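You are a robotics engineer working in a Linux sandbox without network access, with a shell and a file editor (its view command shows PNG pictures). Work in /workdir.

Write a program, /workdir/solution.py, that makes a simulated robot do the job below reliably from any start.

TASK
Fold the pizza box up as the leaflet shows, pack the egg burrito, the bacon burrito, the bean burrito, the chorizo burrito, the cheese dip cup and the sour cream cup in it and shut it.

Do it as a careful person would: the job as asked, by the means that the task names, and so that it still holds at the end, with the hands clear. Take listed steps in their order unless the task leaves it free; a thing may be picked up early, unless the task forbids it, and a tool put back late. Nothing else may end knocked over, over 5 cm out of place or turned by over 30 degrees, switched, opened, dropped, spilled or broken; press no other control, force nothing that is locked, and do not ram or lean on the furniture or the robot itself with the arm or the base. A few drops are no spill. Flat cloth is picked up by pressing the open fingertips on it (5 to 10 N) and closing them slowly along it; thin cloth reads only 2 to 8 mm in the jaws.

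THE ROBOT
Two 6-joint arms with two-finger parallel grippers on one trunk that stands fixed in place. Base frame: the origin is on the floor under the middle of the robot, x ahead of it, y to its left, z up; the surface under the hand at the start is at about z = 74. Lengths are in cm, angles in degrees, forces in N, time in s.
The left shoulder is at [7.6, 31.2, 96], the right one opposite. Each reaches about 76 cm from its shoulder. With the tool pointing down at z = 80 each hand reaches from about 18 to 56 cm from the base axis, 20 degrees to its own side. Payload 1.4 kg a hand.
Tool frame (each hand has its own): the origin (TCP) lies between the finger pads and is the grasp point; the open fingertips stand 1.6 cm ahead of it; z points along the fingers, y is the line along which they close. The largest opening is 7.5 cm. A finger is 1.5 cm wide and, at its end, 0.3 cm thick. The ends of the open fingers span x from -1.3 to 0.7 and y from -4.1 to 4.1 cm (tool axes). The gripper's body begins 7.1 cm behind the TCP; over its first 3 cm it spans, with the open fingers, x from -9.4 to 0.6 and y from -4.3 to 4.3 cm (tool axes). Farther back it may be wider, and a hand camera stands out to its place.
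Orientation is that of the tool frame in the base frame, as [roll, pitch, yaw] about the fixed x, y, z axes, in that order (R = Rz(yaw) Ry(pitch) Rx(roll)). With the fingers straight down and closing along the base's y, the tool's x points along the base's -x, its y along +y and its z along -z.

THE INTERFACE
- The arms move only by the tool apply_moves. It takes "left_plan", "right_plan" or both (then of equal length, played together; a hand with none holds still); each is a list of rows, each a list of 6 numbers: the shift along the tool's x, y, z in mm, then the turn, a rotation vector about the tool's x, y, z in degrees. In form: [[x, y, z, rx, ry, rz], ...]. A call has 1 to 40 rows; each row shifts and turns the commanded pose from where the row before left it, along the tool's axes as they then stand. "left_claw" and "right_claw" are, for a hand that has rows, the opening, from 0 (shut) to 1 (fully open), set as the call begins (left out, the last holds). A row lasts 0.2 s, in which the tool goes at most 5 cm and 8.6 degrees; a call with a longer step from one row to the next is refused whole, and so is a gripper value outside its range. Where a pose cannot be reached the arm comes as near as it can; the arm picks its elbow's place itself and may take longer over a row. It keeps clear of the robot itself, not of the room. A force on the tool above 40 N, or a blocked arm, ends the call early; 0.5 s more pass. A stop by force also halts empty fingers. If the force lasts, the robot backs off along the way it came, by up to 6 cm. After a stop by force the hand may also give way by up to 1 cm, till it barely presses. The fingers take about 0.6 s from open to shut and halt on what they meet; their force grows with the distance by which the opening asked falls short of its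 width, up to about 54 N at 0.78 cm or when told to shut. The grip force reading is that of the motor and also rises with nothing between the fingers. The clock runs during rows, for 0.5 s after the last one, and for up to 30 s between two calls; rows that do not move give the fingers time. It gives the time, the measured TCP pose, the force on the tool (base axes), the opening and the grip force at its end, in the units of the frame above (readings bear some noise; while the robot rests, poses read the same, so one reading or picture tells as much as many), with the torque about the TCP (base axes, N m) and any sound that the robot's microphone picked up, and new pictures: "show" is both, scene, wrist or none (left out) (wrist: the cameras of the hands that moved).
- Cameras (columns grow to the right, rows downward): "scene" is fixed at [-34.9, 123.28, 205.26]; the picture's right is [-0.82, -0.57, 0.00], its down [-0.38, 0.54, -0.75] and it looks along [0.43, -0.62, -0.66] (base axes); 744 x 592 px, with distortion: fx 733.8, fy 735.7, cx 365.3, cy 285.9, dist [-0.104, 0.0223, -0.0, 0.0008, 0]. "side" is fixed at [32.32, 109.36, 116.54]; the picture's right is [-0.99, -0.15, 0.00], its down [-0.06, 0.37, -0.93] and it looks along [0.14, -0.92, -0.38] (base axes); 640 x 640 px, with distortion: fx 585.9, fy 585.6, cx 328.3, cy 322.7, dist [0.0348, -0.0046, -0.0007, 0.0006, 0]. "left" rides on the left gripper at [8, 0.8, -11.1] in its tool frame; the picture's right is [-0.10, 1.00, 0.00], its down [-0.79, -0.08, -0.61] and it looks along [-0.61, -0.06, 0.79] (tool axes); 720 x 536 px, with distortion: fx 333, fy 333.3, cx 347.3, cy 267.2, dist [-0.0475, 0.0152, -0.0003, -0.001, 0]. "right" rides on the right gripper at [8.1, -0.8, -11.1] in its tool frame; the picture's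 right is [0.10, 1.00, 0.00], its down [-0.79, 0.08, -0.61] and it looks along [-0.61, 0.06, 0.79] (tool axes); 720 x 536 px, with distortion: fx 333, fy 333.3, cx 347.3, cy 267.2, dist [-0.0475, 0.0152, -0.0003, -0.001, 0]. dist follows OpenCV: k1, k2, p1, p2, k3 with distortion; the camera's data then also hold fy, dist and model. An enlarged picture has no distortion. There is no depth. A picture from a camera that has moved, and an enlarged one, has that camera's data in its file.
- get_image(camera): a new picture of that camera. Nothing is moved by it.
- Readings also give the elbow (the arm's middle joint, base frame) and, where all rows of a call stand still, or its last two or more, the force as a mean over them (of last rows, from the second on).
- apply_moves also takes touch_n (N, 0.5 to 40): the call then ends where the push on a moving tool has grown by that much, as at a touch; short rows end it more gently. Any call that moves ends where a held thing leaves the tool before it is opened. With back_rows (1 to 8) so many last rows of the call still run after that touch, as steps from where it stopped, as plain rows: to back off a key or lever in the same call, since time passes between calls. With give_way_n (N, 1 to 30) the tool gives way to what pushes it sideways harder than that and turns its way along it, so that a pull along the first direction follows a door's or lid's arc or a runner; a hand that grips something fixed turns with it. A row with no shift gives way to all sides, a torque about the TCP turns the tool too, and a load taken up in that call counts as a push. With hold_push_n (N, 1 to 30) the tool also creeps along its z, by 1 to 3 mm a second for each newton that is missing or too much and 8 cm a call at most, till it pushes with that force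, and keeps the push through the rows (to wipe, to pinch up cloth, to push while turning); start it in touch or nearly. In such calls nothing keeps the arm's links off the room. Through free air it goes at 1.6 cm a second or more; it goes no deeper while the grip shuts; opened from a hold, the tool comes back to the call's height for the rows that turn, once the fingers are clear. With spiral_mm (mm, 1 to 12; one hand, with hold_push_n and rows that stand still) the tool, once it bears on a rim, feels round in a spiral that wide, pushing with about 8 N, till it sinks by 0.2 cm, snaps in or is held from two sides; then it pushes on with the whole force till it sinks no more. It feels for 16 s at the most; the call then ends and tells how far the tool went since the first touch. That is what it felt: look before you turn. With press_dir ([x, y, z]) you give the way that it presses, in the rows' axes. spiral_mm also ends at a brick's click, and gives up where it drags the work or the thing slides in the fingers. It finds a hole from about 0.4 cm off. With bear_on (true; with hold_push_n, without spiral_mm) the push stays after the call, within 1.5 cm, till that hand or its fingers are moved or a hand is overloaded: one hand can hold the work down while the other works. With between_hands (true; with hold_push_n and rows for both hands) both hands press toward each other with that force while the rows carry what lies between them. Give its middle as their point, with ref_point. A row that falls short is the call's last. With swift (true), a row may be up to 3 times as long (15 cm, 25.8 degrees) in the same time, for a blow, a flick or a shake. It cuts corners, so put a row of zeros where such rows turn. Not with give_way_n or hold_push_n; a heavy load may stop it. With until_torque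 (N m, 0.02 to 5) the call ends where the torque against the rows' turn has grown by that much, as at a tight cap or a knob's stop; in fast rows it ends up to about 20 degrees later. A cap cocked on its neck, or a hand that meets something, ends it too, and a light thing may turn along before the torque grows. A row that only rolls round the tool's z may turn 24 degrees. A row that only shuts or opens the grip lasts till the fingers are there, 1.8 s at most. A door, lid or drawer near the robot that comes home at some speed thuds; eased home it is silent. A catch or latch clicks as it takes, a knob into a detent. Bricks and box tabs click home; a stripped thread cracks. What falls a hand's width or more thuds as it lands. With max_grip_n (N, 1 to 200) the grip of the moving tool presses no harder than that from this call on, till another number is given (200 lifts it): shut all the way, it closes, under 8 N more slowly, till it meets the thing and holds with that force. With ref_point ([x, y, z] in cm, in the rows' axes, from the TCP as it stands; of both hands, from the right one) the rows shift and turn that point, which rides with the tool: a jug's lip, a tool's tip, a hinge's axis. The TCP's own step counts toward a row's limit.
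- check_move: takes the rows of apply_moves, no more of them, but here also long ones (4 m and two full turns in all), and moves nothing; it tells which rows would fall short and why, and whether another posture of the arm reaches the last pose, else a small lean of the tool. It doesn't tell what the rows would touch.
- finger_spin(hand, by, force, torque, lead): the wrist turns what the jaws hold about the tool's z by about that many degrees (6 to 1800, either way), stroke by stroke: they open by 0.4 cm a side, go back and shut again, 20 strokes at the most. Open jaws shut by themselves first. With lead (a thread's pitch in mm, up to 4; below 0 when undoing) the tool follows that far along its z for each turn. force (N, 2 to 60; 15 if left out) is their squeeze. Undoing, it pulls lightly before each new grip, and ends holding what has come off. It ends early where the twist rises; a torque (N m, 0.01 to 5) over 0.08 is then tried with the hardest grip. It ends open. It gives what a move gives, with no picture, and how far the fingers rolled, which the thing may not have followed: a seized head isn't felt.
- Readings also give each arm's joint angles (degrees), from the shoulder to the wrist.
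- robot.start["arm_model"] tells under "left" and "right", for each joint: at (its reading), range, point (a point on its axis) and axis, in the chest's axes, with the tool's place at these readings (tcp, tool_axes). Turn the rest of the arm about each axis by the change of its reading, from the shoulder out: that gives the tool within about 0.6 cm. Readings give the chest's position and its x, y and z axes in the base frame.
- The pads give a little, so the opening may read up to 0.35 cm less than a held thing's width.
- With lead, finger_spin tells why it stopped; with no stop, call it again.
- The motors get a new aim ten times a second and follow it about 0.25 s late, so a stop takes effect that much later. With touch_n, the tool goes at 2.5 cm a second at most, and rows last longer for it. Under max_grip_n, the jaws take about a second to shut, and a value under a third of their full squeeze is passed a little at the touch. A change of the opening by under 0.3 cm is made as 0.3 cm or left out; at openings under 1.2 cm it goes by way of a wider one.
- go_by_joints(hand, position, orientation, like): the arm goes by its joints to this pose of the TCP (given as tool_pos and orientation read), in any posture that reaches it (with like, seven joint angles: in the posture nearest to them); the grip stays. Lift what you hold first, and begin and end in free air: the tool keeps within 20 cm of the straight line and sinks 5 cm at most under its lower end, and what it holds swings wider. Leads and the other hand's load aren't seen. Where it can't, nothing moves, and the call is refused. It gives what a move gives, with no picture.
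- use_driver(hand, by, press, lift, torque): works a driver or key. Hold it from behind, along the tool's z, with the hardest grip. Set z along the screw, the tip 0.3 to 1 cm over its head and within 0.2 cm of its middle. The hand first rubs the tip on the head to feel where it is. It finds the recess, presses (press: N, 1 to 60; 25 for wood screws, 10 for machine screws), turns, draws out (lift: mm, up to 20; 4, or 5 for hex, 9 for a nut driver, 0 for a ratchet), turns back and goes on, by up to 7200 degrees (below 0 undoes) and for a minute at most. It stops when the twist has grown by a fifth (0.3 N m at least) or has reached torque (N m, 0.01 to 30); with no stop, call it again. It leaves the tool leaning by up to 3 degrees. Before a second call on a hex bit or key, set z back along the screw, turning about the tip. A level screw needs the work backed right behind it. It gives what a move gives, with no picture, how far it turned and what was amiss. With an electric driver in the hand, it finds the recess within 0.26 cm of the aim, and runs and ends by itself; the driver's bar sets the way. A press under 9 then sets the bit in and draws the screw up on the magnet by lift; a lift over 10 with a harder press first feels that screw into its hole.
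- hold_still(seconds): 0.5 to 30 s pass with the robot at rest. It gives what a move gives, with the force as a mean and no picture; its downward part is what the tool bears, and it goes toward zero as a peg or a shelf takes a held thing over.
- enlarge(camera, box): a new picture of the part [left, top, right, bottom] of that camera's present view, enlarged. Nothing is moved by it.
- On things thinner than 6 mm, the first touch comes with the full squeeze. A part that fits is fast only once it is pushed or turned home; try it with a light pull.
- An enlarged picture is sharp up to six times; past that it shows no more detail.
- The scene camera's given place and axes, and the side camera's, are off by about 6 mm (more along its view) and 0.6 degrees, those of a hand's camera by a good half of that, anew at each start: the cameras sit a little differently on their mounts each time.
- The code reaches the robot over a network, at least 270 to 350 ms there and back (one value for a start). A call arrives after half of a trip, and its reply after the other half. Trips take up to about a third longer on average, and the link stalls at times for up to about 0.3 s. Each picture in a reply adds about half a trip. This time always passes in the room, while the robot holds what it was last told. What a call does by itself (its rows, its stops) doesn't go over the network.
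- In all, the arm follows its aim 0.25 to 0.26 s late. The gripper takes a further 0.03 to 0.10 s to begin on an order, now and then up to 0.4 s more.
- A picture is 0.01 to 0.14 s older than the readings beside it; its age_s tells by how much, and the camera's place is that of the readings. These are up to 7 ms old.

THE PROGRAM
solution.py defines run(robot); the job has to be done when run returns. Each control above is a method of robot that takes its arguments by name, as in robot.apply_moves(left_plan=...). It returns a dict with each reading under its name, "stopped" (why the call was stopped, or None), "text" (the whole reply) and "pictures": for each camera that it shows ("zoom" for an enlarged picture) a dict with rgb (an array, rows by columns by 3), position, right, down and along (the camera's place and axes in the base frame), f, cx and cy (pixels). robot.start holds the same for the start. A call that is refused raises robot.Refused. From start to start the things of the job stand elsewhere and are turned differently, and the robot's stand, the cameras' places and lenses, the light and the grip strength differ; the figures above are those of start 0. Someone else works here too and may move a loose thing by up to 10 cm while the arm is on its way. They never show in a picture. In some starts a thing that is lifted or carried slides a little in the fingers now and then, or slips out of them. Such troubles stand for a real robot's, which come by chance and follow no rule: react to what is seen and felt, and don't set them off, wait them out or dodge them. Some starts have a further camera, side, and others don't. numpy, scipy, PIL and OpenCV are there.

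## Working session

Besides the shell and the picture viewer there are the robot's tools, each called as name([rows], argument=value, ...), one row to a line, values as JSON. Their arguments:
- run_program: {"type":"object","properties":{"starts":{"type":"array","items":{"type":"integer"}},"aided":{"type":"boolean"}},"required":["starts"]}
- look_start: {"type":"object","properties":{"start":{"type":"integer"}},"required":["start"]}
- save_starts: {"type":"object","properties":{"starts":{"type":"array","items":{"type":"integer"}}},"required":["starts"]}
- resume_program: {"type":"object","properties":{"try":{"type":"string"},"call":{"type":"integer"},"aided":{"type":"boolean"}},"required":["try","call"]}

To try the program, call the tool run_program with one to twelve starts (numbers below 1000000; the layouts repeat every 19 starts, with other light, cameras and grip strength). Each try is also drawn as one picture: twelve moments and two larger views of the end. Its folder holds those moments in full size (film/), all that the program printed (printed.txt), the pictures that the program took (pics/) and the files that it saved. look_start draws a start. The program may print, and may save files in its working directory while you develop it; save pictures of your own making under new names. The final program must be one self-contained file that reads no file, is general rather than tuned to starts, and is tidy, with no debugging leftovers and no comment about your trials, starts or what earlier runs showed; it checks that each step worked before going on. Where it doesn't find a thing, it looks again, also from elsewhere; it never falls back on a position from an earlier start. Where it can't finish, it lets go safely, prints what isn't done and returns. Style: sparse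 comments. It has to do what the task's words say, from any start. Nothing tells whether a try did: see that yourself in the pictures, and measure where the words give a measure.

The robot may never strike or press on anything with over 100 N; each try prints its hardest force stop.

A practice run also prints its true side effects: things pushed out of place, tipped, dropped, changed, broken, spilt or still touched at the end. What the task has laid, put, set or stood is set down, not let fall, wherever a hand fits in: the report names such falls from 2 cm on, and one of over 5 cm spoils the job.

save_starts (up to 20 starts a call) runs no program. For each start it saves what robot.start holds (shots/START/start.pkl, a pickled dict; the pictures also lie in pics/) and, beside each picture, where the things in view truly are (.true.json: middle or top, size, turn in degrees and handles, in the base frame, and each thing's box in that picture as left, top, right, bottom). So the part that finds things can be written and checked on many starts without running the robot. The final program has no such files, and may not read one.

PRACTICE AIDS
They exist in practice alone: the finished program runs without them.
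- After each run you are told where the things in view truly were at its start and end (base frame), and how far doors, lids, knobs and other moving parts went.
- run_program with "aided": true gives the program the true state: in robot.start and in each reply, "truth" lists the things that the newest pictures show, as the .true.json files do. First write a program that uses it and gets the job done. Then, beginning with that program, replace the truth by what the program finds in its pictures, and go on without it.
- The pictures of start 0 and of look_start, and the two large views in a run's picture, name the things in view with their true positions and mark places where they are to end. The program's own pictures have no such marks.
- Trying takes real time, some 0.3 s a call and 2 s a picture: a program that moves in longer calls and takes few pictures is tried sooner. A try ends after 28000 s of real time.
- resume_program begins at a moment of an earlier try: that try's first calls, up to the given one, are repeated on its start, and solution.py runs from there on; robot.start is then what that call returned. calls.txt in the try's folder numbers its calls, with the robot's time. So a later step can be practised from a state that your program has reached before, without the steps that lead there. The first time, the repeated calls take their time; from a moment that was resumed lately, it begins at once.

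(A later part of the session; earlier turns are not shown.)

```bash
cd /workdir; cat dev/src/7_tray.py dev/src/8_lid.py
```

```text
# ---------------------------------------------------------------- folding the tray

WALL = 5.55
FLAT_SPOT, TRAY_SPOT = np.array([38, 0, 0.]), np.array([39, -11, 0.])


def near_spots(spot, *changes):
    return spot + np.column_stack(grid(*changes))


class Tray(Hands):
    """The leaflet's steps up to the locked front wall."""

    def wedge_plan(self, arm, wall):
        along, sign, lean = grid((0, -3.5, 3.5, -7, 7), (1, -1), range(-30, 31, 5))
        crease = self.frames_of(wall, [0])[0]
        hands = Astride(arm, crease @ pose(np.outer(along, U)), sign, lean)
        steps = ((4, 6.4, -12, 0), (0, 5.85, -3, 25), (0, 5.5, 18, 24), (0, 5.2, 45, 9), (0, 0, 0, 8), (0, 0, 45, 5))
        ways = np.stack([hands.pose(UP * high, width, roll) for high, width, roll, _ in steps], 1)
        spots = np.stack([hands.finger(step[1]) for step in steps], 1)
        best, score = self.choose(arm, ways, abs(lean) * .05 + abs(along) * .1, np.outer([step[3] for step in steps], -UP), spots,
                                  others=[], opening=5., skip=[wall, 'base'])
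        return score, Astride(arm, crease @ pose(U * along[best]), sign[best], lean[best])

    def catch_edge(self, hand):
        """Bring the outer fingertip against the wall's edge and press both down. Gives the roll at which they bear alike."""
        arm, width = hand.arm, WALL + .9
        point = np.array([0, .2, width * sin(12) - CARD])
        self.travel(arm, hand.pose(point + UP * 4, width, -12), width)
        hand.crease = self.aim(arm, hand.crease)
        self.move(arm, hand.pose(point + UP * 1.2, width, -12), 3)
        point[:2] += .7 * (point - hand.point())[:2]
        self.move(arm, [hand.pose(point - UP * .7, width, -12), hand.loaded(point - UP * .4, width, -12, 3, share=0)], (6, 2))
        point, inward = hand.point(), 2.5
        for rows in (6, 3, 3, 3):
            self.move(arm, hand.loaded(point - V * 1.8, width, -12, 3, inward, 0), rows)
            moved = (point - hand.point())[1]
            if moved > 1.5:
                break
            inward += min(1.2, (2 - moved) * 1.2)
        roll, outer_bore = -6., False
        point = hand.point() - UP * width * sin(6)
        for rows in (8, *[1] * 11):
            self.move(arm, hand.loaded(point, width, roll, 25, 2, 0), rows)
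            twist = hand.sign * arm.twist[0]
            if twist > -.1 and outer_bore:
                break
            outer_bore |= twist < -.3
            change = -2. if not outer_bore else 1.2 if twist < -.55 else .5
            roll += change
            point -= UP * sin(change) * width / 2
        return point, roll - max(0, twist - .1)

    def wedge(self, hand):
        """Raise a flat wall: pin its crease with one finger and lever its edge up with the other, then pinch and fold it."""
        arm = hand.arm
        point, level = self.catch_edge(hand)
        self.move(arm, hand.loaded(point, WALL + .7, level, 25, 2, 0), 4, 0, 7)
        point, width, roll = hand.point(point), arm.opening, 27
        self.move(arm, [hand.loaded(point, width, level, 25, 3, .1), hand.loaded(point + V * .2, width - .2, level + 3, 25, 4),
                        hand.loaded(point + V * (width - WALL), WALL, level + roll, 24, 3)], (3, 5, 8), 0, 15)
        for width, squeeze in ((7.2, 17), *[(6.2, 24)] * 4):
            point = hand.point(point)
            self.move(arm, [hand.loaded(point, width, level + roll, 14, -1), hand.loaded(point, width, level - 2, 20)],
                      (2, roll // 7 + 1), width, 200)
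            self.move(arm, hand.loaded(point, 5.4, level, 23), 3, 0, squeeze)
            if arm.opening < 1.5:
                break
            if arm.opening > 5.6:
                point = hand.point(point)
                self.move(arm, hand.loaded(point + V * .4, 5.3, level, 23, 1), 3, 5., 200)
            point, width, roll = hand.point(point), arm.opening + .25, 45
            self.move(arm, [hand.loaded(point, width, level + 18, 21), hand.loaded(point, width, level + roll, 14, -1)], (5, 7), 0, squeeze)
            if arm.grip < 4 or arm.opening < 3.9:
                break
        self.move(arm, hand.loaded(hand.point(point), 0, level + 45, 12), 4, 0, 40)
        point = hand.point(point)
        self.move(arm, [hand.loaded(point, 0, level + 49, 5), hand.pose(point, 0, level)], (4, 8))
        self.lift_off(arm, 5.5)

    def side_wall(self):
        """Raise one of the side walls that still lie flat."""
        def plan():
            plans = [(*self.wedge_plan(arm, wall), wall) for wall in lying for arm in self.arms]
            return max(plans, key=lambda one: min(one[0], 0) + .2 * one[0] + (one[2] == SIDES[0]))

        lying = [wall for wall in SIDES if self.angle(wall) < 50]
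        if len(lying) == 1 and plan()[0] < 0:
            self.shift_box(self.best_spot(near_spots(FLAT_SPOT, (0, -3, 3), (0, -4), (0, 10, -10)), lambda: plan()[0]))
        score, hand, wall = plan()
        self.viable(hand.arm, (score, None))
        self.park(self.other(hand.arm))
        self.wedge(hand)
        self.expect(wall, 40)
        self.inspect(hand.arm, wall)

    def square_up(self, panels):
        """Overfold side walls or ears while the other hand holds the card down."""
        plans = {arm: [self.sweep_way(arm, panel, []) for panel in panels] for arm in self.arms}
        arm = max(self.arms, key=lambda a: min(plan[0] for plan in plans[a]))
        holder = self.other(arm)
        spots = [(u, v, .3) for u in (0, -5, 5) for v in ((24, 32) if holder is self.left else (-6,))]
        self.park(arm)
        self.press(holder, spots, 15, [T for plan in plans[arm] for T in plan[1][::3]])
        for panel in panels:
            self.overfold(arm, panel)
            self.inspect(arm, panel)
        self.lift_off(holder)

    def front_way(self, arm, steps, alongs, outer, others=None):
        """Hands across the front crease, and their ways through the steps: outward, up, opening, lean, force outward and up."""
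        along, sign, lean = grid(alongs, (1, -1), range(-30, 31, 10))
        crease = self.frames_of('front', [0])[0]
        hands = Astride(arm, crease @ pose(np.outer(along, U)), sign, lean, outer)
        ways = np.stack([hands.pose((0, out, up), width, -lean_in) for out, up, width, lean_in, *_ in steps], 1)
        spots = np.stack([hands.finger(step[2]) for step in steps], 1)
        forces = np.array([(0, *step[4:]) for step in steps]) @ rot(crease).T
        best, score = self.choose(arm, ways, abs(lean) * .04, forces, spots, others=others, opening=6., skip=FRONT, free=6)
        return score, arm.pushing(ways[best], forces, spots[best])

    def hold_side(self, holder, avoid, moves=()):
        return self.grip_wall(holder, self.wall_way(holder, SIDES, (5, 8), moves, list(avoid)))

    def front_wall(self):
        """Tip the blank to get a finger under the front wall, and raise it."""
        arm, holder = self.right, self.left
        steps = [(15, 7, 7, 45, 0, 0), (13.4, 1.6, 7, 45, 0, 0), (9.8, 1.6, 7, 45, -1.5, 0)]
        steps += [(radius * cos(angle), radius * sin(angle), 7, 45, -along * cos(angle) - across * sin(angle), across * cos(angle) - along * sin(angle))
                  for angle, radius, along, across in ((20, 9.5, 1, 2.5), (30, 8.8, .7, 3), (40, 8, .5, 3.5), (55, 7.3, 0, 4),
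                                                       (70, 6.9, 0, 4.5), (82, 6.7, 0, 4.5), (91, 6.7, 0, 4.5))]
        way = self.viable(arm, self.front_way(arm, steps + [(9, 6.2, 7, 45, 0, 0), (14, 9, 7, 45, 0, 0)], (0,), True, []))
        self.park(arm)
        grip = self.hold_side(holder, way[3::3], [pose(UP * 6)])
        self.travel(arm, way[0], 7.)
        way = self.aim(arm, way)
        self.move(arm, way[1], 4)
        self.move(holder, pose(UP * 6) @ grip, 6)
        self.move(arm, way[2], 6)
        self.move(holder, [grip, holder.pushing(grip, -UP * 12)], (6, 5))
        self.move(arm, way[3:-2], 4)
        self.move(arm, way[-2:], (6, 2))
        self.expect('front', 46)
        self.inspect(arm, *FRONT)
        self.lift_off(holder, 4.)

    def over_steps(self):
        """Steps for the inner finger that stands the front wall up and rolls the inner wall over into the tray."""
        def step(front, fold, newtons):
            out, up = 5.8 * cos(front) + 4.6 * cos(front + fold), 5.8 * sin(front) + 4.6 * sin(front + fold)
            return (out - .3, up, np.interp(fold, (105, 150), (6.6, 4.5)), 15 - max(fold - 90, 0) * .15,
                    -newtons * sin(front + fold), newtons * cos(front + fold))

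        front, fold = self.angle('front'), min(self.angle('top') + self.angle('inner'), 90)
        steps = [step(*x) for x in zip(np.linspace(front - 16, 88, 4), [fold] * 4, (0, 1, 2, 3))]
        steps += [step(90, angle, 4.7) for angle in np.linspace(fold + 15, 150, 9)]
        return [(steps[0][0] + 2, steps[0][1] + 5, *steps[0][2:]), *steps]

    def top_press(self, arm, alongs, newtons, others=None):
        R, lean = stances((0, 10, 20, 30, 40))
        across = abs(R[:, :, 0] @ self.box[:3, 1])
        spots = at(self.box, np.array([(u, -10.2, 5.9) for u in alongs]))
        ways = touch(spots[:, None, None] + np.outer([3, 0], UP), R[:, None]).reshape(-1, 2, 4, 4)
        cost = (lean * .03 + 8 * (1 - across) + .3 * np.arange(len(alongs))[:, None]).ravel()
        best, score = self.choose(arm, ways, cost, np.outer([0, -newtons], UP), others=others, skip=[*FRONT, *FRONT_EARS])
        return score, ways[best]

    def push_top(self, arm, way, newtons):
        self.travel(arm, way[0], 0)
        way = self.aim(arm, way)
        self.settle(arm, pose(UP * 1.5) @ way[1])
        goal = pose(UP * -1.5) @ arm.goal
        for force in (3, newtons * .4, newtons * .75, newtons):
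            goal[:2, 3] += np.clip(pos(way[1]) - pos(arm.pose), -.5, .5)[:2] * .6 * (force > 3)
            self.move(arm, arm.pushing(goal, -UP * force), 5)

    def lock_front(self):
        """Roll the inner wall over the ears, pinch it on at one end and press its tabs into their slots."""
        arm, holder = self.right, self.left
        steps, plans = self.over_steps(), []
        for u in (-7, 7):
            score, way = self.front_way(arm, steps + [(-.8, 1.7, .9, 0, 0, 0)], (-u,), False, [])
            plans.append((score + self.top_press(holder, np.sign(u) * np.array([-5, -7]), 22, [way[-1]])[0], u, score, way))
        _, u, *plan = max(plans, key=lambda one: one[0])
        way = self.viable(arm, plan)
        self.park(arm)
        grip = self.hold_side(holder, way[4::3])
        self.move(holder, holder.pushing(grip, -UP * 12), 5)
        self.travel(arm, way[0], 6.6)
        way = self.aim(arm, way)
        for part, opening in ((slice(1, -4), 6.6), (slice(-4, -2), 5.6), (slice(-2, -1), 4.5)):
            self.move(arm, way[part], 3, opening)
        self.move(arm, way[-1], 8, 0, 25)
        self.move(arm, way[-1], 5, .75, 200)
        for panel in FRONT:
            self.expect(panel, 90)
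        self.lift_off(holder, 4.)
        self.push_top(holder, self.viable(holder, self.top_press(holder, np.sign(u) * np.array([-5, -7]), 22)), 22)
        self.set_grip(arm, 2.)
        self.lift_off(holder)
        self.lift_off(arm, 4.5)
        self.park(holder)
        self.push_top(arm, self.viable(arm, self.top_press(arm, (0, -3, 3), 30)), 30)
        self.lift_off(arm)
        self.inspect(arm, *FRONT)
# ---------------------------------------------------------------- folding the lid

LID = ('back', 'lid', 'flap', *WINGS)
# How each edge of the lid is pinched: where, from which slants, and the angles between which it is turned.
PINCHES = {'near wing': ([(17.2, 2.7)], (-90, -75, -60, -45, -30), 45, 105),
           'far wing': ([(-17.2, 2.7)], (90, 75, 60, 45, 30), 45, 105),
           'flap': ([(0, 2.5), (-4, 2.5), (4, 2.5)], (0, -20, 20, -40, 40), 0, 105)}


class Lid(Tray):
    """The leaflet's steps for the back wall, the lid, its wings and its flap."""

    @property
    def slope(self):
        return self.angle('back') + self.angle('lid')

    def hold_front(self, holder, avoid, moves=()):
        return self.grip_wall(holder, self.wall_way(holder, ['front'], (0, -4, 4), moves, list(avoid)))

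    def lid_way(self, slopes, radius):
        """Ways of a shut hand that pushes the lid from behind, while the lid stands at these slopes."""
        slopes = np.array(slopes, float)
        angles = np.tile(self.angles, (len(slopes), 1))
        angles[:, NAMES.index('back')] = np.minimum(slopes * .85, 90)
        angles[:, NAMES.index('lid')] = slopes - angles[:, NAMES.index('back')]
        frames = self.box @ panel_frames(angles)[:, NAMES.index('lid')]
        u, swing, roll, least = grid((0, -4, 4), range(-45, 46, 15), range(0, 360, 15), (25, 35, 45))
        drop = np.clip(slopes - 90, least[:, None], 55)
        R = rot(self.box) @ turn(UP, swing[:, None]) @ turn(U, drop - 90) @ turn(UP, roll[:, None]) @ DOWN
        ways = touch(at(frames, u[:, None, None] * U + np.multiply.outer(radius, V) - UP * .5), R)
        return ways, abs(swing) * .015 + abs(u) * .1 + least * .02 + 2 * abs(R[:, 0, 2, 0]), frames[:, :3, 2]

    def raise_lid(self):
        """Tip the box to get a finger under the lid, and stand the back wall up with it."""
        arm, holder = self.left, self.right
        ways, cost, normals = self.lid_way(np.linspace(12, 95, 7), 22.5)
        ways = np.concatenate([pose(self.box[:3, 1] * 7 + UP) @ ways[:, :1], ways], 1)
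        way = ways[self.pick_way(arm, ways, cost, others=[], skip=LID)]
        tilt = self.box @ pose(V * -10.8, turn(U, 15)) @ pose(V * 10.8) @ inverse(self.box)
        self.park(arm)
        grip = self.hold_front(holder, way[::2], [tilt])
        self.travel(arm, way[0], 0)
        self.move(holder, [blend(grip, tilt @ grip, .5), tilt @ grip], 4)
        self.move(arm, way[1], 6)
        self.move(holder, [blend(grip, tilt @ grip, .5), grip, holder.pushing(grip, -UP * 8)], 4)
        self.move(arm, arm.pushing(way[2:], normals[1:]), 3)
        self.move(arm, way[-2::-1], 2)
        self.expect('back', 18)
        self.expect('lid', 2)
        self.inspect(arm, 'back')

    def lid_edge(self, panel):
        """Crease a wing or the flap while the other hand holds the front wall."""
        arm, holder = self.left, self.right
        if holder.opening > 2 or holder.opening < .3:
            self.hold_front(holder, [])
        spots = near_spots(self.spot, (0, -3, 3), (0, -4), (0, -4, 4, -8, 8, -12, 12))
        spot = self.best_spot(spots, lambda: self.pinch_way(arm, panel, *PINCHES[panel], [])[0])
        self.carry(holder, spot, 8)
        self.inspect(arm, 'back')
        self.pinch_fold(arm, panel, *PINCHES[panel])
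        self.inspect(arm, panel)

    def rocked(self, degrees):
        """The box's place once the tray has tipped back about its rear crease."""
        tipped = self.box @ pose(V * 10.66, turn(U, -degrees)) @ pose(V * -10.66)
        return np.array([*pos(tipped), self.place[3] - degrees, *self.place[4:]])

    def lid_press_way(self, holder, wings):
        """The way of a shut hand that presses the lid flat on the table, clear of the hand at the wings."""
        place = self.place
        frames = np.array([box_pose(self.rocked(self.slope * share)) for share in np.linspace(0, 1, 5)])
        frames = frames @ panel_frames(self.angles)[NAMES.index('lid')]
        self.place = self.rocked(self.slope)
        sweeps = [self.sweep_way(self.other(holder), wing, []) for wing in wings]
        R, lean = stances((0, 12, 24, 36, 45))
        u, s = grid((0, -2, 2), (9, 6, 3))
        spots = at(frames, np.column_stack([u, s, u * 0 + .2])[:, None])
        spots = np.concatenate([spots[:, :1] + UP * 4, spots], 1)
        ways = touch(spots[:, None], R[:, None]).reshape(-1, 6, 4, 4)
        best, score = self.choose(holder, ways[:, [0, -1]], (lean * .02 + (9 - s[:, None]) * .2).ravel(), np.outer([0, -22], UP),
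                                  others=[T for sweep in sweeps for T in sweep[1][1::3]], skip=['lid'])
        self.place = place
        return min(score, *(sweep[0] for sweep in sweeps)), ways[best]

    def square_wings(self, wings):
        arm, holder = self.left, self.right
        way = self.viable(holder, self.lid_press_way(holder, wings))
        self.park(arm)
        self.travel(holder, way[0], 0)
        self.move(holder, [*way[1:], holder.pushing(way[-1], -UP * 22)], 3)
        self.place = self.rocked(self.slope)
        for wing in wings:
            self.overfold(arm, wing)
        self.park(arm)
        self.move(holder, way[::-1], 2)
        self.place = place_of(self.rocked(self.place[3])[[0, 1, 5]])
        self.park(holder)
        self.inspect(arm, 'back', *WINGS)

    def tuck_way(self):
        """Ways of a shut hand whose flat side pushes the flap's edge in behind the front wall."""
        u, swing, lean = grid((0, 3, -3, 5, -5), (0, -12, 12), range(-30, 31, 10))
        R = rot(self.box) @ turn(V, lean) @ upright(90 + swing)
        points = u[:, None, None] * U + [(0, -17, 12), (0, -14, 7.8), (0, -12.3, 7.6), (0, -11.2, 7.), (0, -10.1, 6.6), (0, -9., 6.5)]
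        return touch(at(self.box, points), R[:, None], (.55, 0, 1.6)), abs(u) * .1 + abs(swing) * .05 + abs(lean) * .03

    def shut(self):
        """Swing the lid over with one hand, tuck the flap in with the other, and press the lid home."""
        arm, tucker = self.left, self.right
        slopes = np.array([self.slope - 7, 22, 35, 50, 70, 90, 110, 130, 150, 160, 170, 180])
        radii = np.array([18.3, 18.3, 18, 17.5, 16.5, 15, 13, 11, 10, 10, 10, 10])
        tucks, cost = self.tuck_way()
        tuck = tucks[self.pick_way(tucker, tucks, cost, skip=NAMES, others=[])]
        ways, cost, normals = self.lid_way(slopes, radii)
        ways = np.concatenate([pose(self.box[:3, 1] * 6 + UP * 2) @ ways[:, :1], ways], 1)
        apart = self.own_room(arm, ways[:, -3:], 0, [tuck[-1]])[0].min(1)
        way = ways[self.pick_way(arm, ways, cost - np.minimum(apart, 1) * 3, others=[], skip=LID)]
        loaded = arm.pushing(way[1:], normals * (22 / radii)[:, None])
        self.park(tucker)
        self.travel(arm, way[0], 0)
        self.move(arm, way[1], 6)
        self.move(arm, loaded[1:9], 3)
        self.expect('back', 90)
        self.expect('lid', 60)
        self.travel(tucker, tuck[0], 0)
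        self.move(arm, loaded[9], 3)
        self.settle(tucker, tuck[1])
        self.move(tucker, tucker.pushing(tuck[2:], np.outer((.5, 2, 3.5, 5), self.box[:3, 1])), 5)
        self.move(arm, arm.pushing(way[[11, 11, 12]], normals[[10, 10, 11]] * np.array([[6], [9], [9]])), 6)
        self.move(tucker, [tuck[2], tuck[0]], 3)
        self.move(arm, arm.pushing(way[-1], normals[-1] * 15), 4)
        self.lift_off(arm)
        self.expect('lid', 90)
        self.expect('flap', 90)
        self.park(arm)
        self.inspect(tucker, 'lid', 'flap')
```

```bash
cd /workdir; cat dev/src/9_pack.py dev/src/z_job.py; cat dev/aid.py; cat dev/lg; cat dev/m; cat dev/ed.py; cat dev/data.py
```

```text
# ---------------------------------------------------------------- the food

# Where each thing goes in the box frame.
BERTHS = dict(zip(BURRITOS + CUPS, [(-2.9, 7.7), (-2.9, 3.), (-2.9, -1.7), (-2.9, -6.3), (6., 4.2), (6., -3.6)]))


def grasps(name):
    """Tool poses for taking and for setting down a thing that stands at the origin, and what speaks against each."""
    if name in BURRITOS:
        heading, pitch, roll = grid((0, 180), range(-54, 55, 6), range(-48, 49, 6))
    else:
        heading, pitch, roll = grid(range(0, 360, 10), range(-55, 56, 5), (0, -10, 10))
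    R = turn(UP, heading) @ turn(U, roll) @ turn(V, pitch) @ DOWN
    middle = UP * (1.8 if name in BURRITOS else 2.4)
    depth = np.minimum(.8, (middle[2] - .4 - 2 * sin(abs(roll))) / cos(roll))
    spot = TIP - np.outer(np.maximum(depth, .2), UP)
    level = turn(UP, heading) @ turn(V, pitch) @ DOWN
    return touch(middle, R, spot), touch(middle, level, spot), (pitch / 30) ** 2 + (roll / (20 if name in BURRITOS else 8)) ** 2


def core_of(name):
    """The middles of balls that fill the thing."""
    return np.outer((-3.5, 0, 3.5) if name in BURRITOS else (0,), U) + UP * 1.9


def graded(room, cost):
    return np.minimum(room, 1.5) - cost + np.where(room < 0, room * 10 - 30, 0)


class Packer(Lid):
    """Moving the food."""

    def taking(self, arm, name, spot):
        """The score of each grasp for taking the thing up at the spot."""
        holds, _, cost = grasps(name)
        grips = flat(*spot) @ holds
        ways = np.stack([grips @ pose(UP * -7), grips, pose(UP * 3) @ grips], 1)
        return graded(self.room(arm, ways, 6., skip=[name], free=0, others=[]).min(1), cost)

    def setting(self, arm, name, spot, berth):
        """The score of each grasp for setting the thing down at the spot."""
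        ways = pose(np.outer([8, .9] if berth else [4, 0], UP)) @ flat(*spot) @ grasps(name)[1][:, None]
        skip = [name, *(self.packed if berth else ())]
        return graded(self.room(arm, ways, 4.7 if berth else 6., skip=skip, free=6 * berth, others=[]).min(1), 0)

    def transfer_plan(self, name, spots, berth):
        """The best hand, grasp and spot for moving the thing; earlier spots are preferred."""
        plans = []
        for arm in self.arms:
            taking = self.taking(arm, name, self.items[name])
            for i, spot in enumerate(spots if taking.max() > -60 else ()):
                for extra in (0, 180) if name in BURRITOS else range(0, 360, 45):
                    scores = taking + self.setting(arm, name, spot + UP * extra, berth) - i * .1
                    plans.append((scores.max(), arm, scores.argmax(), spot + UP * extra * (name in BURRITOS), flat(*spot + UP * extra)))
        if not plans:
            raise Failed(f'the {name} is out of reach')
        return max(plans, key=lambda plan: plan[0])

    def take(self, arm, name, hold):
        known = self.items[name]
        self.travel(arm, flat(*known) @ hold @ pose(UP * -7), 7.)
        arm.bias = np.zeros(3)
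        spot, like = self.sight(self.view(arm), name, known, 12)
        spot[2] = known[2] + (spot[2] - known[2] + 90) % 180 - 90
        if like < .3 or norm((spot - known) / [1, 1, 8]) > 3:
            self.seek(name)
            raise Failed(f'the {name} has moved')
        self.items[name] = spot
        grip = flat(*spot) @ hold
        self.move(arm, grip @ pose(UP * -4), opening=6.2)
        self.settle(arm, grip @ pose(UP * -3.5))
        self.move(arm, arm.goal @ pose(UP * 3.5), 6)
        self.move(arm, arm.goal, 9, 0, 5.5)
        arm.load = np.column_stack([at(inverse(hold), core_of(name)), np.full(len(core_of(name)), 2.2)])
        del self.items[name]
        self.move(arm, pose(UP * 3) @ grip, 5)

    def transfer(self, name, spots, berth=False):
        score, arm, grasp, spot, frame = self.transfer_plan(name, spots, berth)
        hold, rest = (poses[self.viable(arm, (score, grasp))] for poses in grasps(name)[:2])
        end, source = pose(UP * (.9 if berth else .1)) @ frame @ rest, self.items[name]
        self.park(self.other(arm))
        try:
            self.take(arm, name, hold)
            if arm.opening > 3:
                self.travel(arm, pose(UP * (7 if berth else 3)) @ end)
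            if arm.opening > 3:
                end = self.aim(arm, end) if berth else end
                self.settle(arm, pose(UP * 3) @ end)
                self.move(arm, pose(UP * -3) @ arm.goal, 5)
        except Failed:
            if arm.load is None or arm.opening > 3:
                self.items.setdefault(name, source)
                raise
        held, arm.load = arm.opening > 3, None
        self.items[name] = spot if held else np.array([*pos(arm.pose)[:2], source[2]])
        self.set_grip(arm, arm.opening + (.7 if berth else 2) if held else 5.)
        self.move(arm, pose(UP * 7) @ arm.goal, 4)
        if not held:
            self.seek(name)
            raise Failed(f'the {name} slipped')
        return arm

    def work_blocks(self):
        """Where the card and the hands go while the box is folded."""
        blocks = [(flat(*spot) @ pose(V * 9.5), np.array([18, 33.5, 9])) for spot in np.linspace(self.spot, FLAT_SPOT, 4)]
        return blocks + [(flat(38, 9, 0), np.array([22, 39, 9]))]

    def in_the_way(self):
        return [name for name, spot in self.items.items()
                if min(block_gap(at(flat(*spot), core_of(name)), 2.2, block) for block in self.work_blocks()) < 0]

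    def set_aside(self):
        """Move one of the things that are in the way to a free part of the table."""
        name = max(self.in_the_way(), key=lambda one: max(self.taking(arm, one, self.items[one]).max() for arm in self.arms))
        side = 1 if self.items[name][1] > 8 else -1
        spots = np.column_stack(grid(range(24, 60, 2), np.arange(34, 68, 2) * side, range(0, 180, 30 if name in BURRITOS else 180)))
        cores = at(flat(*spots.T)[:, None], core_of(name))
        gap = np.min([block_gap(cores, 2.2, block) for block in [self.leaflet, *self.item_blocks([name])]], 0)
        outside = np.min([block_gap(cores, 2.2, block) for block in self.work_blocks()], 0)
        x, y, _ = np.moveaxis(at(flat(*spots.T)[:, None], RING * 7.5) - GROUND[0, 0], -1, 0).round().astype(int)
        bare = self.bare[x, y]
        cost = (abs(norm(spots[:, :2] - (6, 30 * side)) - 38) * .1 + np.maximum(4.5 - gap, 0) * 3 + np.maximum(1.5 - outside, 0) * 4
                + np.maximum(12 - bare.sum(1), 0) ** 2 * .5 + abs(spots[:, 1]) * .02 + 100 * (gap < 1))
        self.transfer(name, spots[np.argsort(cost)[:12:2]])

    def berth(self, name):
        return np.array([*at(self.box, np.array([*BERTHS[name], 0]))[:2], self.place[5]])

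    def pack(self, name):
        self.transfer(name, [self.berth(name)], True)
        self.packed.append(name)
# ---------------------------------------------------------------- the job

class Job(Packer):
    """The steps in their order, each tried again until it is seen to have worked."""

    def below(self, panels, angle):
        return [panel for panel in panels if self.angle(panel) < angle]

    def let_go(self):
        for arm in sorted(self.arms, key=lambda one: -pos(one.pose)[2]):
            if pos(arm.pose)[2] < TABLE + 14:
                self.lift_off(arm, 4.5 if .08 < arm.opening < 4.5 else None)
        self.place = place_of(self.spot)
        for arm in self.arms:
            self.park(arm)

    def achieve(self, what, missing, step, panels=(), tries=4, needed=True):
        for _ in range(tries):
            if not missing():
                return
            try:
                step()
            except Failed as trouble:
                print(f'{what}: {trouble}')
                self.let_go()
                self.inspect(self.right, *panels)
        if needed and missing():
            raise Failed(what)

    def go_to(self, spot):
        def best():
            return self.best_spot(near_spots(spot, (0, -2, 2, -4), (0, -3, 3), (0, 6, -6, 12)), lambda: 0)

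        self.achieve('moving the box', lambda: norm((best() - self.spot) / [1, 1, 2]) > 2.5, lambda: self.shift_box(best()), needed=False)

    def square(self, what, panels, least, needed=True):
        self.achieve(what, lambda: self.below(panels, least), lambda: self.square_up(self.below(panels, least)), panels, 2 + 2 * needed, needed)

    def fold_tray(self):
        self.achieve('clearing the table', self.in_the_way, self.set_aside, tries=12, needed=False)
        self.achieve('raising the side walls', lambda: self.below(SIDES, 50), self.side_wall, SIDES, 12)
        self.go_to(FLAT_SPOT)
        self.square('squaring the side walls', SIDES, 84, False)
        self.square('folding the front ears', FRONT_EARS, 72)
        self.achieve('raising the front wall', lambda: self.below(['front'], 28), self.front_wall, FRONT)
        self.achieve('locking the front wall', lambda: self.below(FRONT, 76), self.lock_front, FRONT)
        self.firm = SIDES + FRONT_EARS + FRONT
        for panel in self.firm:
            self.expect(panel, 90)

    def fold_lid(self):
        self.go_to(TRAY_SPOT)
        self.square('folding the back ears', BACK_EARS, 72)
        self.achieve('raising the back wall', lambda: self.slope < 6, self.raise_lid, ['back'])
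        for panel in PINCHES:
            self.achieve(f'folding the {panel}', lambda: self.below([panel], 30), lambda: self.lid_edge(panel), [panel])
        self.let_go()
        self.go_to(TRAY_SPOT)
        self.achieve('squaring the wings', lambda: self.below(WINGS, 84), lambda: self.square_wings(self.below(WINGS, 84)), WINGS, 3)

    def fill(self):
        self.go_to(TRAY_SPOT)
        for name in SIZES:
            self.achieve(f'packing the {name}', lambda: name not in self.packed, lambda: self.pack(name), tries=6)

    def close(self):
        self.achieve('shutting the box', lambda: self.slope < 172, self.shut, ['lid'])

    def work(self):
        try:
            for stage in (self.explore, self.fold_tray, self.fold_lid, self.fill, self.close):
                stage()
        except (Failed, self.robot.Refused) as trouble:
            print(f'Not done: {trouble}, and what comes after it.')
        self.let_go()


def run(robot):
    Job(robot).work()
"""practice harness: logging, truth, resume"""
import sys,pickle,glob,time,builtins,copy,traceback
sys.path.insert(0,'/workdir/dev')
import core
from core import *
np.set_printoptions(suppress=True,precision=1,linewidth=200)
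TN={'far side':'right side','near side':'left side','far front ear':'right front ear','far back ear':'right back ear','near front ear':'left front ear','near back ear':'left back ear','front':'front wall','top':'wall top','inner':'inner wall','back':'back wall','lid':'lid','far wing':'right lid wing','near wing':'left lid wing','flap':'lid flap'}
SHORT={n:''.join(w[0] for w in n.split()) if ' ' in n else n for n in NAMES}
_log=open('log.txt','w'); _txt=open('text.txt','w')
def log(*a): builtins.print(*a,file=_log,flush=True)
core.print=lambda *a,**k:(log('PRINT',*a),builtins.print(*a,**k))
def fmt(angles,least=1.5): return ' '.join(f'{SHORT[n]}={a:.0f}' for n,a in zip(NAMES,angles) if abs(a)>least)
class Spy:
    def __init__(s,robot):
        s.r=robot; s.start=robot.start; s.Refused=robot.Refused; s.n=0; s.truth={}; s.fresh=set(); s.take(robot.start); s.cell=None; s.t=robot.start['t']
    def take(s,r):
        if r.get('truth'): s.fresh={t['name'] for t in r['truth']}
        for t in r.get('truth') or []: s.truth[t['name']]=t
        s.t=r.get('t',getattr(s,'t',0)) or getattr(s,'t',0)
    def __getattr__(s,name):
        def call(**k):
            r=getattr(s.r,name)(**k); s.n+=1; s.last=r; s.take(r); builtins.print('#',s.n,name,r['text'],file=_txt,flush=True)
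            if name=='apply_moves':
                extra=[l for l in r['text'].split('\n') if l and not l.startswith(('left_','right_','t:','chest','head','left joints','right joints','stops so far'))]
                if extra: log('   TXT',s.n,extra)
            return r
        return call
    def state(s):
        t=s.truth.get('pizza box')
        if not t: return None,None
        return np.array([*t['centre'][:2],74,0,0,t['yaw']],float),np.array([s.truth.get('pizza box '+TN.get(n,''),{}).get('now',0) for n in NAMES],float)
    def items(s): return {n:np.array([*t['centre'][:2],t.get('yaw',0)],float) for n,t in s.truth.items() if n in SIZES}
class Logged:
    quiet=False; tag=''; peek=(); mute=0
    def __init__(s,robot,resume=None):
        s.spy=Spy(robot); s.old=None
        if robot.start['t']>0:
            for f in sorted(glob.glob('/workdir/runs/*/state.pkl'))[::-1]:
                S=[]; fh=open(f,'rb')
                try:
                    while 1: S.append(pickle.load(fh))
                except EOFError: pass
                c=[x for x in S if x[0]<=robot.start['t']+.06]
                if c and robot.start['t']-c[-1][0]<8 and all(norm(robot.start[b.name+'_tool_pos']-pos(b.reading))<.3 for b in c[-1][2]['arms']):
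                    s.old=c[-1]; log('resumed from',f,c[-1][1]); break
            else: log('resumed without state')
        super().__init__(s.spy); s.spy.cell=s
        if s.old:
            for a,b in zip(s.arms,s.old[2]['arms']): b.__dict__={**a.__dict__,**b.__dict__}
            s.__dict__.update(s.old[2])
        s.spy.n+=resume or 0
        s.fh=open('state.pkl','wb')
    def take_over(s,arm):
        if not s.old or hasattr(s,'fh'): super().take_over(arm)
    def save(s):
        pickle.dump((s.spy.t,s.spy.n,{k:v for k,v in s.__dict__.items() if k not in('robot','spy','fh','tag','quiet','old','mute','peek','seen')}),s.fh); s.fh.flush()
    def move(s,arm,*a,**k):
        ok=super().move(arm,*a,**k); s.save(); f=sys._getframe(1); names=[]
        while f and len(names)<2: names.append(f'{f.f_code.co_name}:{f.f_lineno}'); f=f.f_back
        if s.peek and names[0].split(':')[0] in s.peek: s.robot.get_image(camera=arm.name); s.record(arm.name,s.spy.last['pictures'][arm.name]); s.save(); names[0]+=' ['+fmt(s.spy.state()[1])+']'
        if not s.quiet:
            B=inverse(s.box) if s.place is not None else np.eye(4)
            log(f"#{s.spy.n} {'<'.join(names)} {arm.name[0]} tip={at(B@arm.pose,TIP)} F={rot(B)@arm.force()} w={arm.opening:.2f} g={arm.grip:.0f}"+('' if ok else ' STOP'))
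        return ok
    def record(s,camera,picture,**more):
        arm=getattr(s,camera,None); p=dict(picture); p['rgb']=cv2.imencode('.jpg',p['rgb'],[cv2.IMWRITE_JPEG_QUALITY,97,cv2.IMWRITE_JPEG_SAMPLING_FACTOR,cv2.IMWRITE_JPEG_SAMPLING_FACTOR_444])[1]
        pickle.dump(dict(n=s.spy.n,camera=camera,picture=p,reading=arm and arm.reading,shift=arm and arm.shift,opening=arm and arm.opening,force=arm and arm.force(),truth=s.spy.state(),fresh=s.spy.fresh,items=s.spy.items(),raw=s.spy.truth.get('pizza box'),**more),open(f'look_{s.spy.n:04d}.pkl','wb'))
def load(run,pat='*'):
    for f in sorted(glob.glob(f'/workdir/runs/{run}*/look_{pat}.pkl')):
        d=pickle.load(open(f,'rb')); d['picture']['rgb']=cv2.imdecode(d['picture']['rgb'],1); d['file']=f; yield d
class J(Logged,Job):
    def view(s,arm):
        v=super().view(arm); s.seen=s.spy.n
        s.record(arm.name,s.spy.last['pictures'][arm.name],place=None if s.place is None else s.place.copy(),angles=s.angles.copy(),firm=s.firm,known=dict(s.items),arms=copy.deepcopy(s.arms)); s.save(); return v
    def true_text(s):
        pl,an=s.spy.state()
        if pl is None: return ''
        an=[a if 'pizza box '+TN.get(n,'') in s.spy.fresh else 0 for n,a in zip(NAMES,an)]
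        return f" | TRUE {pl[[0,1,5]]} t{s.spy.truth['pizza box']['tilt']} {fmt(an)}"
    def match(s,*a):
        f=super().match(*a); s.fitted=(int(f.agree),int(f.disagree)); return f
    def look(s,arm,loose=(),view=None):
        r=super().look(arm,loose,view); s.save()
        log(f'#{s.seen} LOOK {arm.name[0]} {s.fitted} {s.spot} b={arm.bias} {fmt(s.angles)}'+s.true_text()); return r
    def tune(s,views):
        ok=super().tune(views); log('TUNE',ok,len(views),s.spot,*[f'{a.offsets} {a.shift} {a.white*100}' for a in s.arms],s.true_text()); return ok
    def confirm(s,name,guess,*a):
        ok=super().confirm(name,guess,*a); log(f'#{s.seen} CONFIRM',name,ok,guess,s.items.get(name),'| TRUE',s.spy.items().get(name)); s.save(); return ok
    def choose(s,arm,ways,*a,**k):
        b,sc=super().choose(arm,ways,*a,**k); f=sys._getframe(1)
        if f.f_code.co_name=='pick_way': f=f.f_back
        if s.mute or f.f_code.co_name in('park','watch') and sc>-20: return b,sc
        R=rot(ways[b,min(1,ways.shape[1]-1)]); log(f'   choose {f.f_code.co_name} {arm.name[0]} {sc:.1f} z={np.round(R[:,2],2).tolist()} x={np.round(R[:,0],2).tolist()}'); return b,sc
    def best_spot(s,*a):
        s.mute=1; r=super().best_spot(*a); s.mute=0; log('   spot',r); return r
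    def transfer_plan(s,name,*a):
        r=super().transfer_plan(name,*a); log(f'   transfer {name} {r[1].name} {r[0]:.1f} from {s.items[name]} to {r[3]}'); return r
    def achieve(s,what,missing,step,*a,**k):
        def logged():
            log(f'STEP {what} #{s.spy.n} t={s.spy.t:.0f} cpu={time.process_time():.0f}'); step()
        return super().achieve(what,missing,logged,*a,**k)
    def stages(s,*names):
        try:
            for n in names: log(f'STAGE {n} #{s.spy.n} t={s.spy.t:.0f}'); getattr(s,n)()
            log(f'ALLDONE #{s.spy.n} t={s.spy.t:.0f} cpu={time.process_time():.0f}')
        except Failed as e: log('GAVE UP',e,f'#{s.spy.n}'); builtins.print('gave up',e)
        except Exception: log('CRASH',traceback.format_exc()); builtins.print(traceback.format_exc()[-400:])
#!/usr/bin/env python3
# usage: lg run_startN [lo:hi] [regex to keep] [regex to drop]
import sys,re,glob
a=sys.argv[1:]+['']*3
lo,hi=map(int,(a[1] or '0:99999').split(':'))
for d in sorted(glob.glob('/workdir/runs/'+a[0]),key=lambda d:(d.split('_')[0],int(re.findall(r'\d+',d)[-1]))):
    print('==',d.split('/')[-1]); n=0
    for l in open(d+'/log.txt'):
        m=re.match(r'#(\d+)',l) or re.match(r'(?:STEP|STAGE).*#(\d+)',l)
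        if m: n=int(m.group(1))
        if lo<=n<=hi and re.search(a[2] or '.',l) and not re.search(a[3] or r'^#\d+ travel(?!.*STOP)',l):
            l=re.sub(r'\[ +','[',l.rstrip()); l=re.sub(r' +',' ',l); l=re.sub(r':\d+','',l); print(l[:260])
#!/usr/bin/env python3
# usage: m [run] [first:last] [cols] [width]  -> /tmp/a.png from look_*.pkl
import sys,glob,pickle,cv2,numpy as np
sys.path.insert(0,'/workdir/dev')
from viz import sheet,label
a=sys.argv[1:]+[None]*4
d=sorted(glob.glob(f'/workdir/runs/{a[0] if a[0] not in(None,"-") else ""}*'))[-1]
lo,hi=map(int,(a[1] or '0:9999').split(':')); ims=[]
for f in sorted(glob.glob(d+'/look_*.pkl')):
    n=int(f[-8:-4])
    if lo<=n<=hi:
        x=pickle.load(open(f,'rb')); ims.append(label(np.ascontiguousarray(cv2.imdecode(x['picture']['rgb'],1)[...,::-1]),f"{n} {x['camera'][0]}"))
sheet(ims,int(a[2] or 4),int(a[3] or 360)); print(d,len(ims))
import glob
def sub(f,a,b):
    f=[g for g in glob.glob('/workdir/dev/src/*.py') if g.split('/')[-1].startswith(f)][0] if len(f)==1 else f
    s=open(f).read(); assert s.count(a)==1,(f,a,s.count(a)); open(f,'w').write(s.replace(a,b))
def between(f,a,b,new):
    f=[g for g in glob.glob('/workdir/dev/src/*.py') if g.split('/')[-1].startswith(f)][0] if len(f)==1 else f
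    s=open(f).read(); assert s.count(a)==1,(f,a,s.count(a)); i=s.index(a); j=s.index(b,i+1) if b else len(s); open(f,'w').write(s[:i]+new+s[j:])
import atexit,os
atexit.register(lambda:os.system('python3 /workdir/dev/mk.py'))
"""recorded views with truth"""
import sys,glob,pickle,copy; sys.path.insert(0,'/workdir/dev')
from viz import *
import core
def states(run):
    S=[]; fh=open(f'/workdir/runs/{run}/state.pkl','rb')
    try:
        while 1: S.append(pickle.load(fh))
    except EOFError: return S
def last_state(run): return states(run)[-1]
def views_of(run,lo=0,hi=9999,hide=True):
    leaf=last_state(run)[2]['leaflet']
    fs=sorted(glob.glob(f'/workdir/runs/{run}/look_*.pkl')); last=None
    for f in fs[::-1]:
        last=pickle.load(open(f,'rb'))
        if 'arms' in last: break
    for f in fs:
        if not lo<=int(f[-8:-4])<=hi: continue
        d=pickle.load(open(f,'rb'))
        if 'arms' not in d: continue
        d['picture']['rgb']=cv2.imdecode(d['picture']['rgb'],1)
        for a,b in zip(d['arms'],last['arms']): a.offsets,a.shift,a.white=b.offsets,b.shift,b.white
        arm=[a for a in d['arms'] if a.name==d['camera']][0]
        v=View(d['picture'],arm)
        for e in d['arms']: v.hide(*e.balls(e.joints(e.pose)[0],e.opening))
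        if leaf is not None and hide: v.hide(at(leaf[0],LEAFLET_BALLS),np.full(len(LEAFLET_BALLS),2.4))
        d['bgr']=np.ascontiguousarray(d['picture']['rgb'][...,::-1]); d['all']=last['items']
        yield v,d
```

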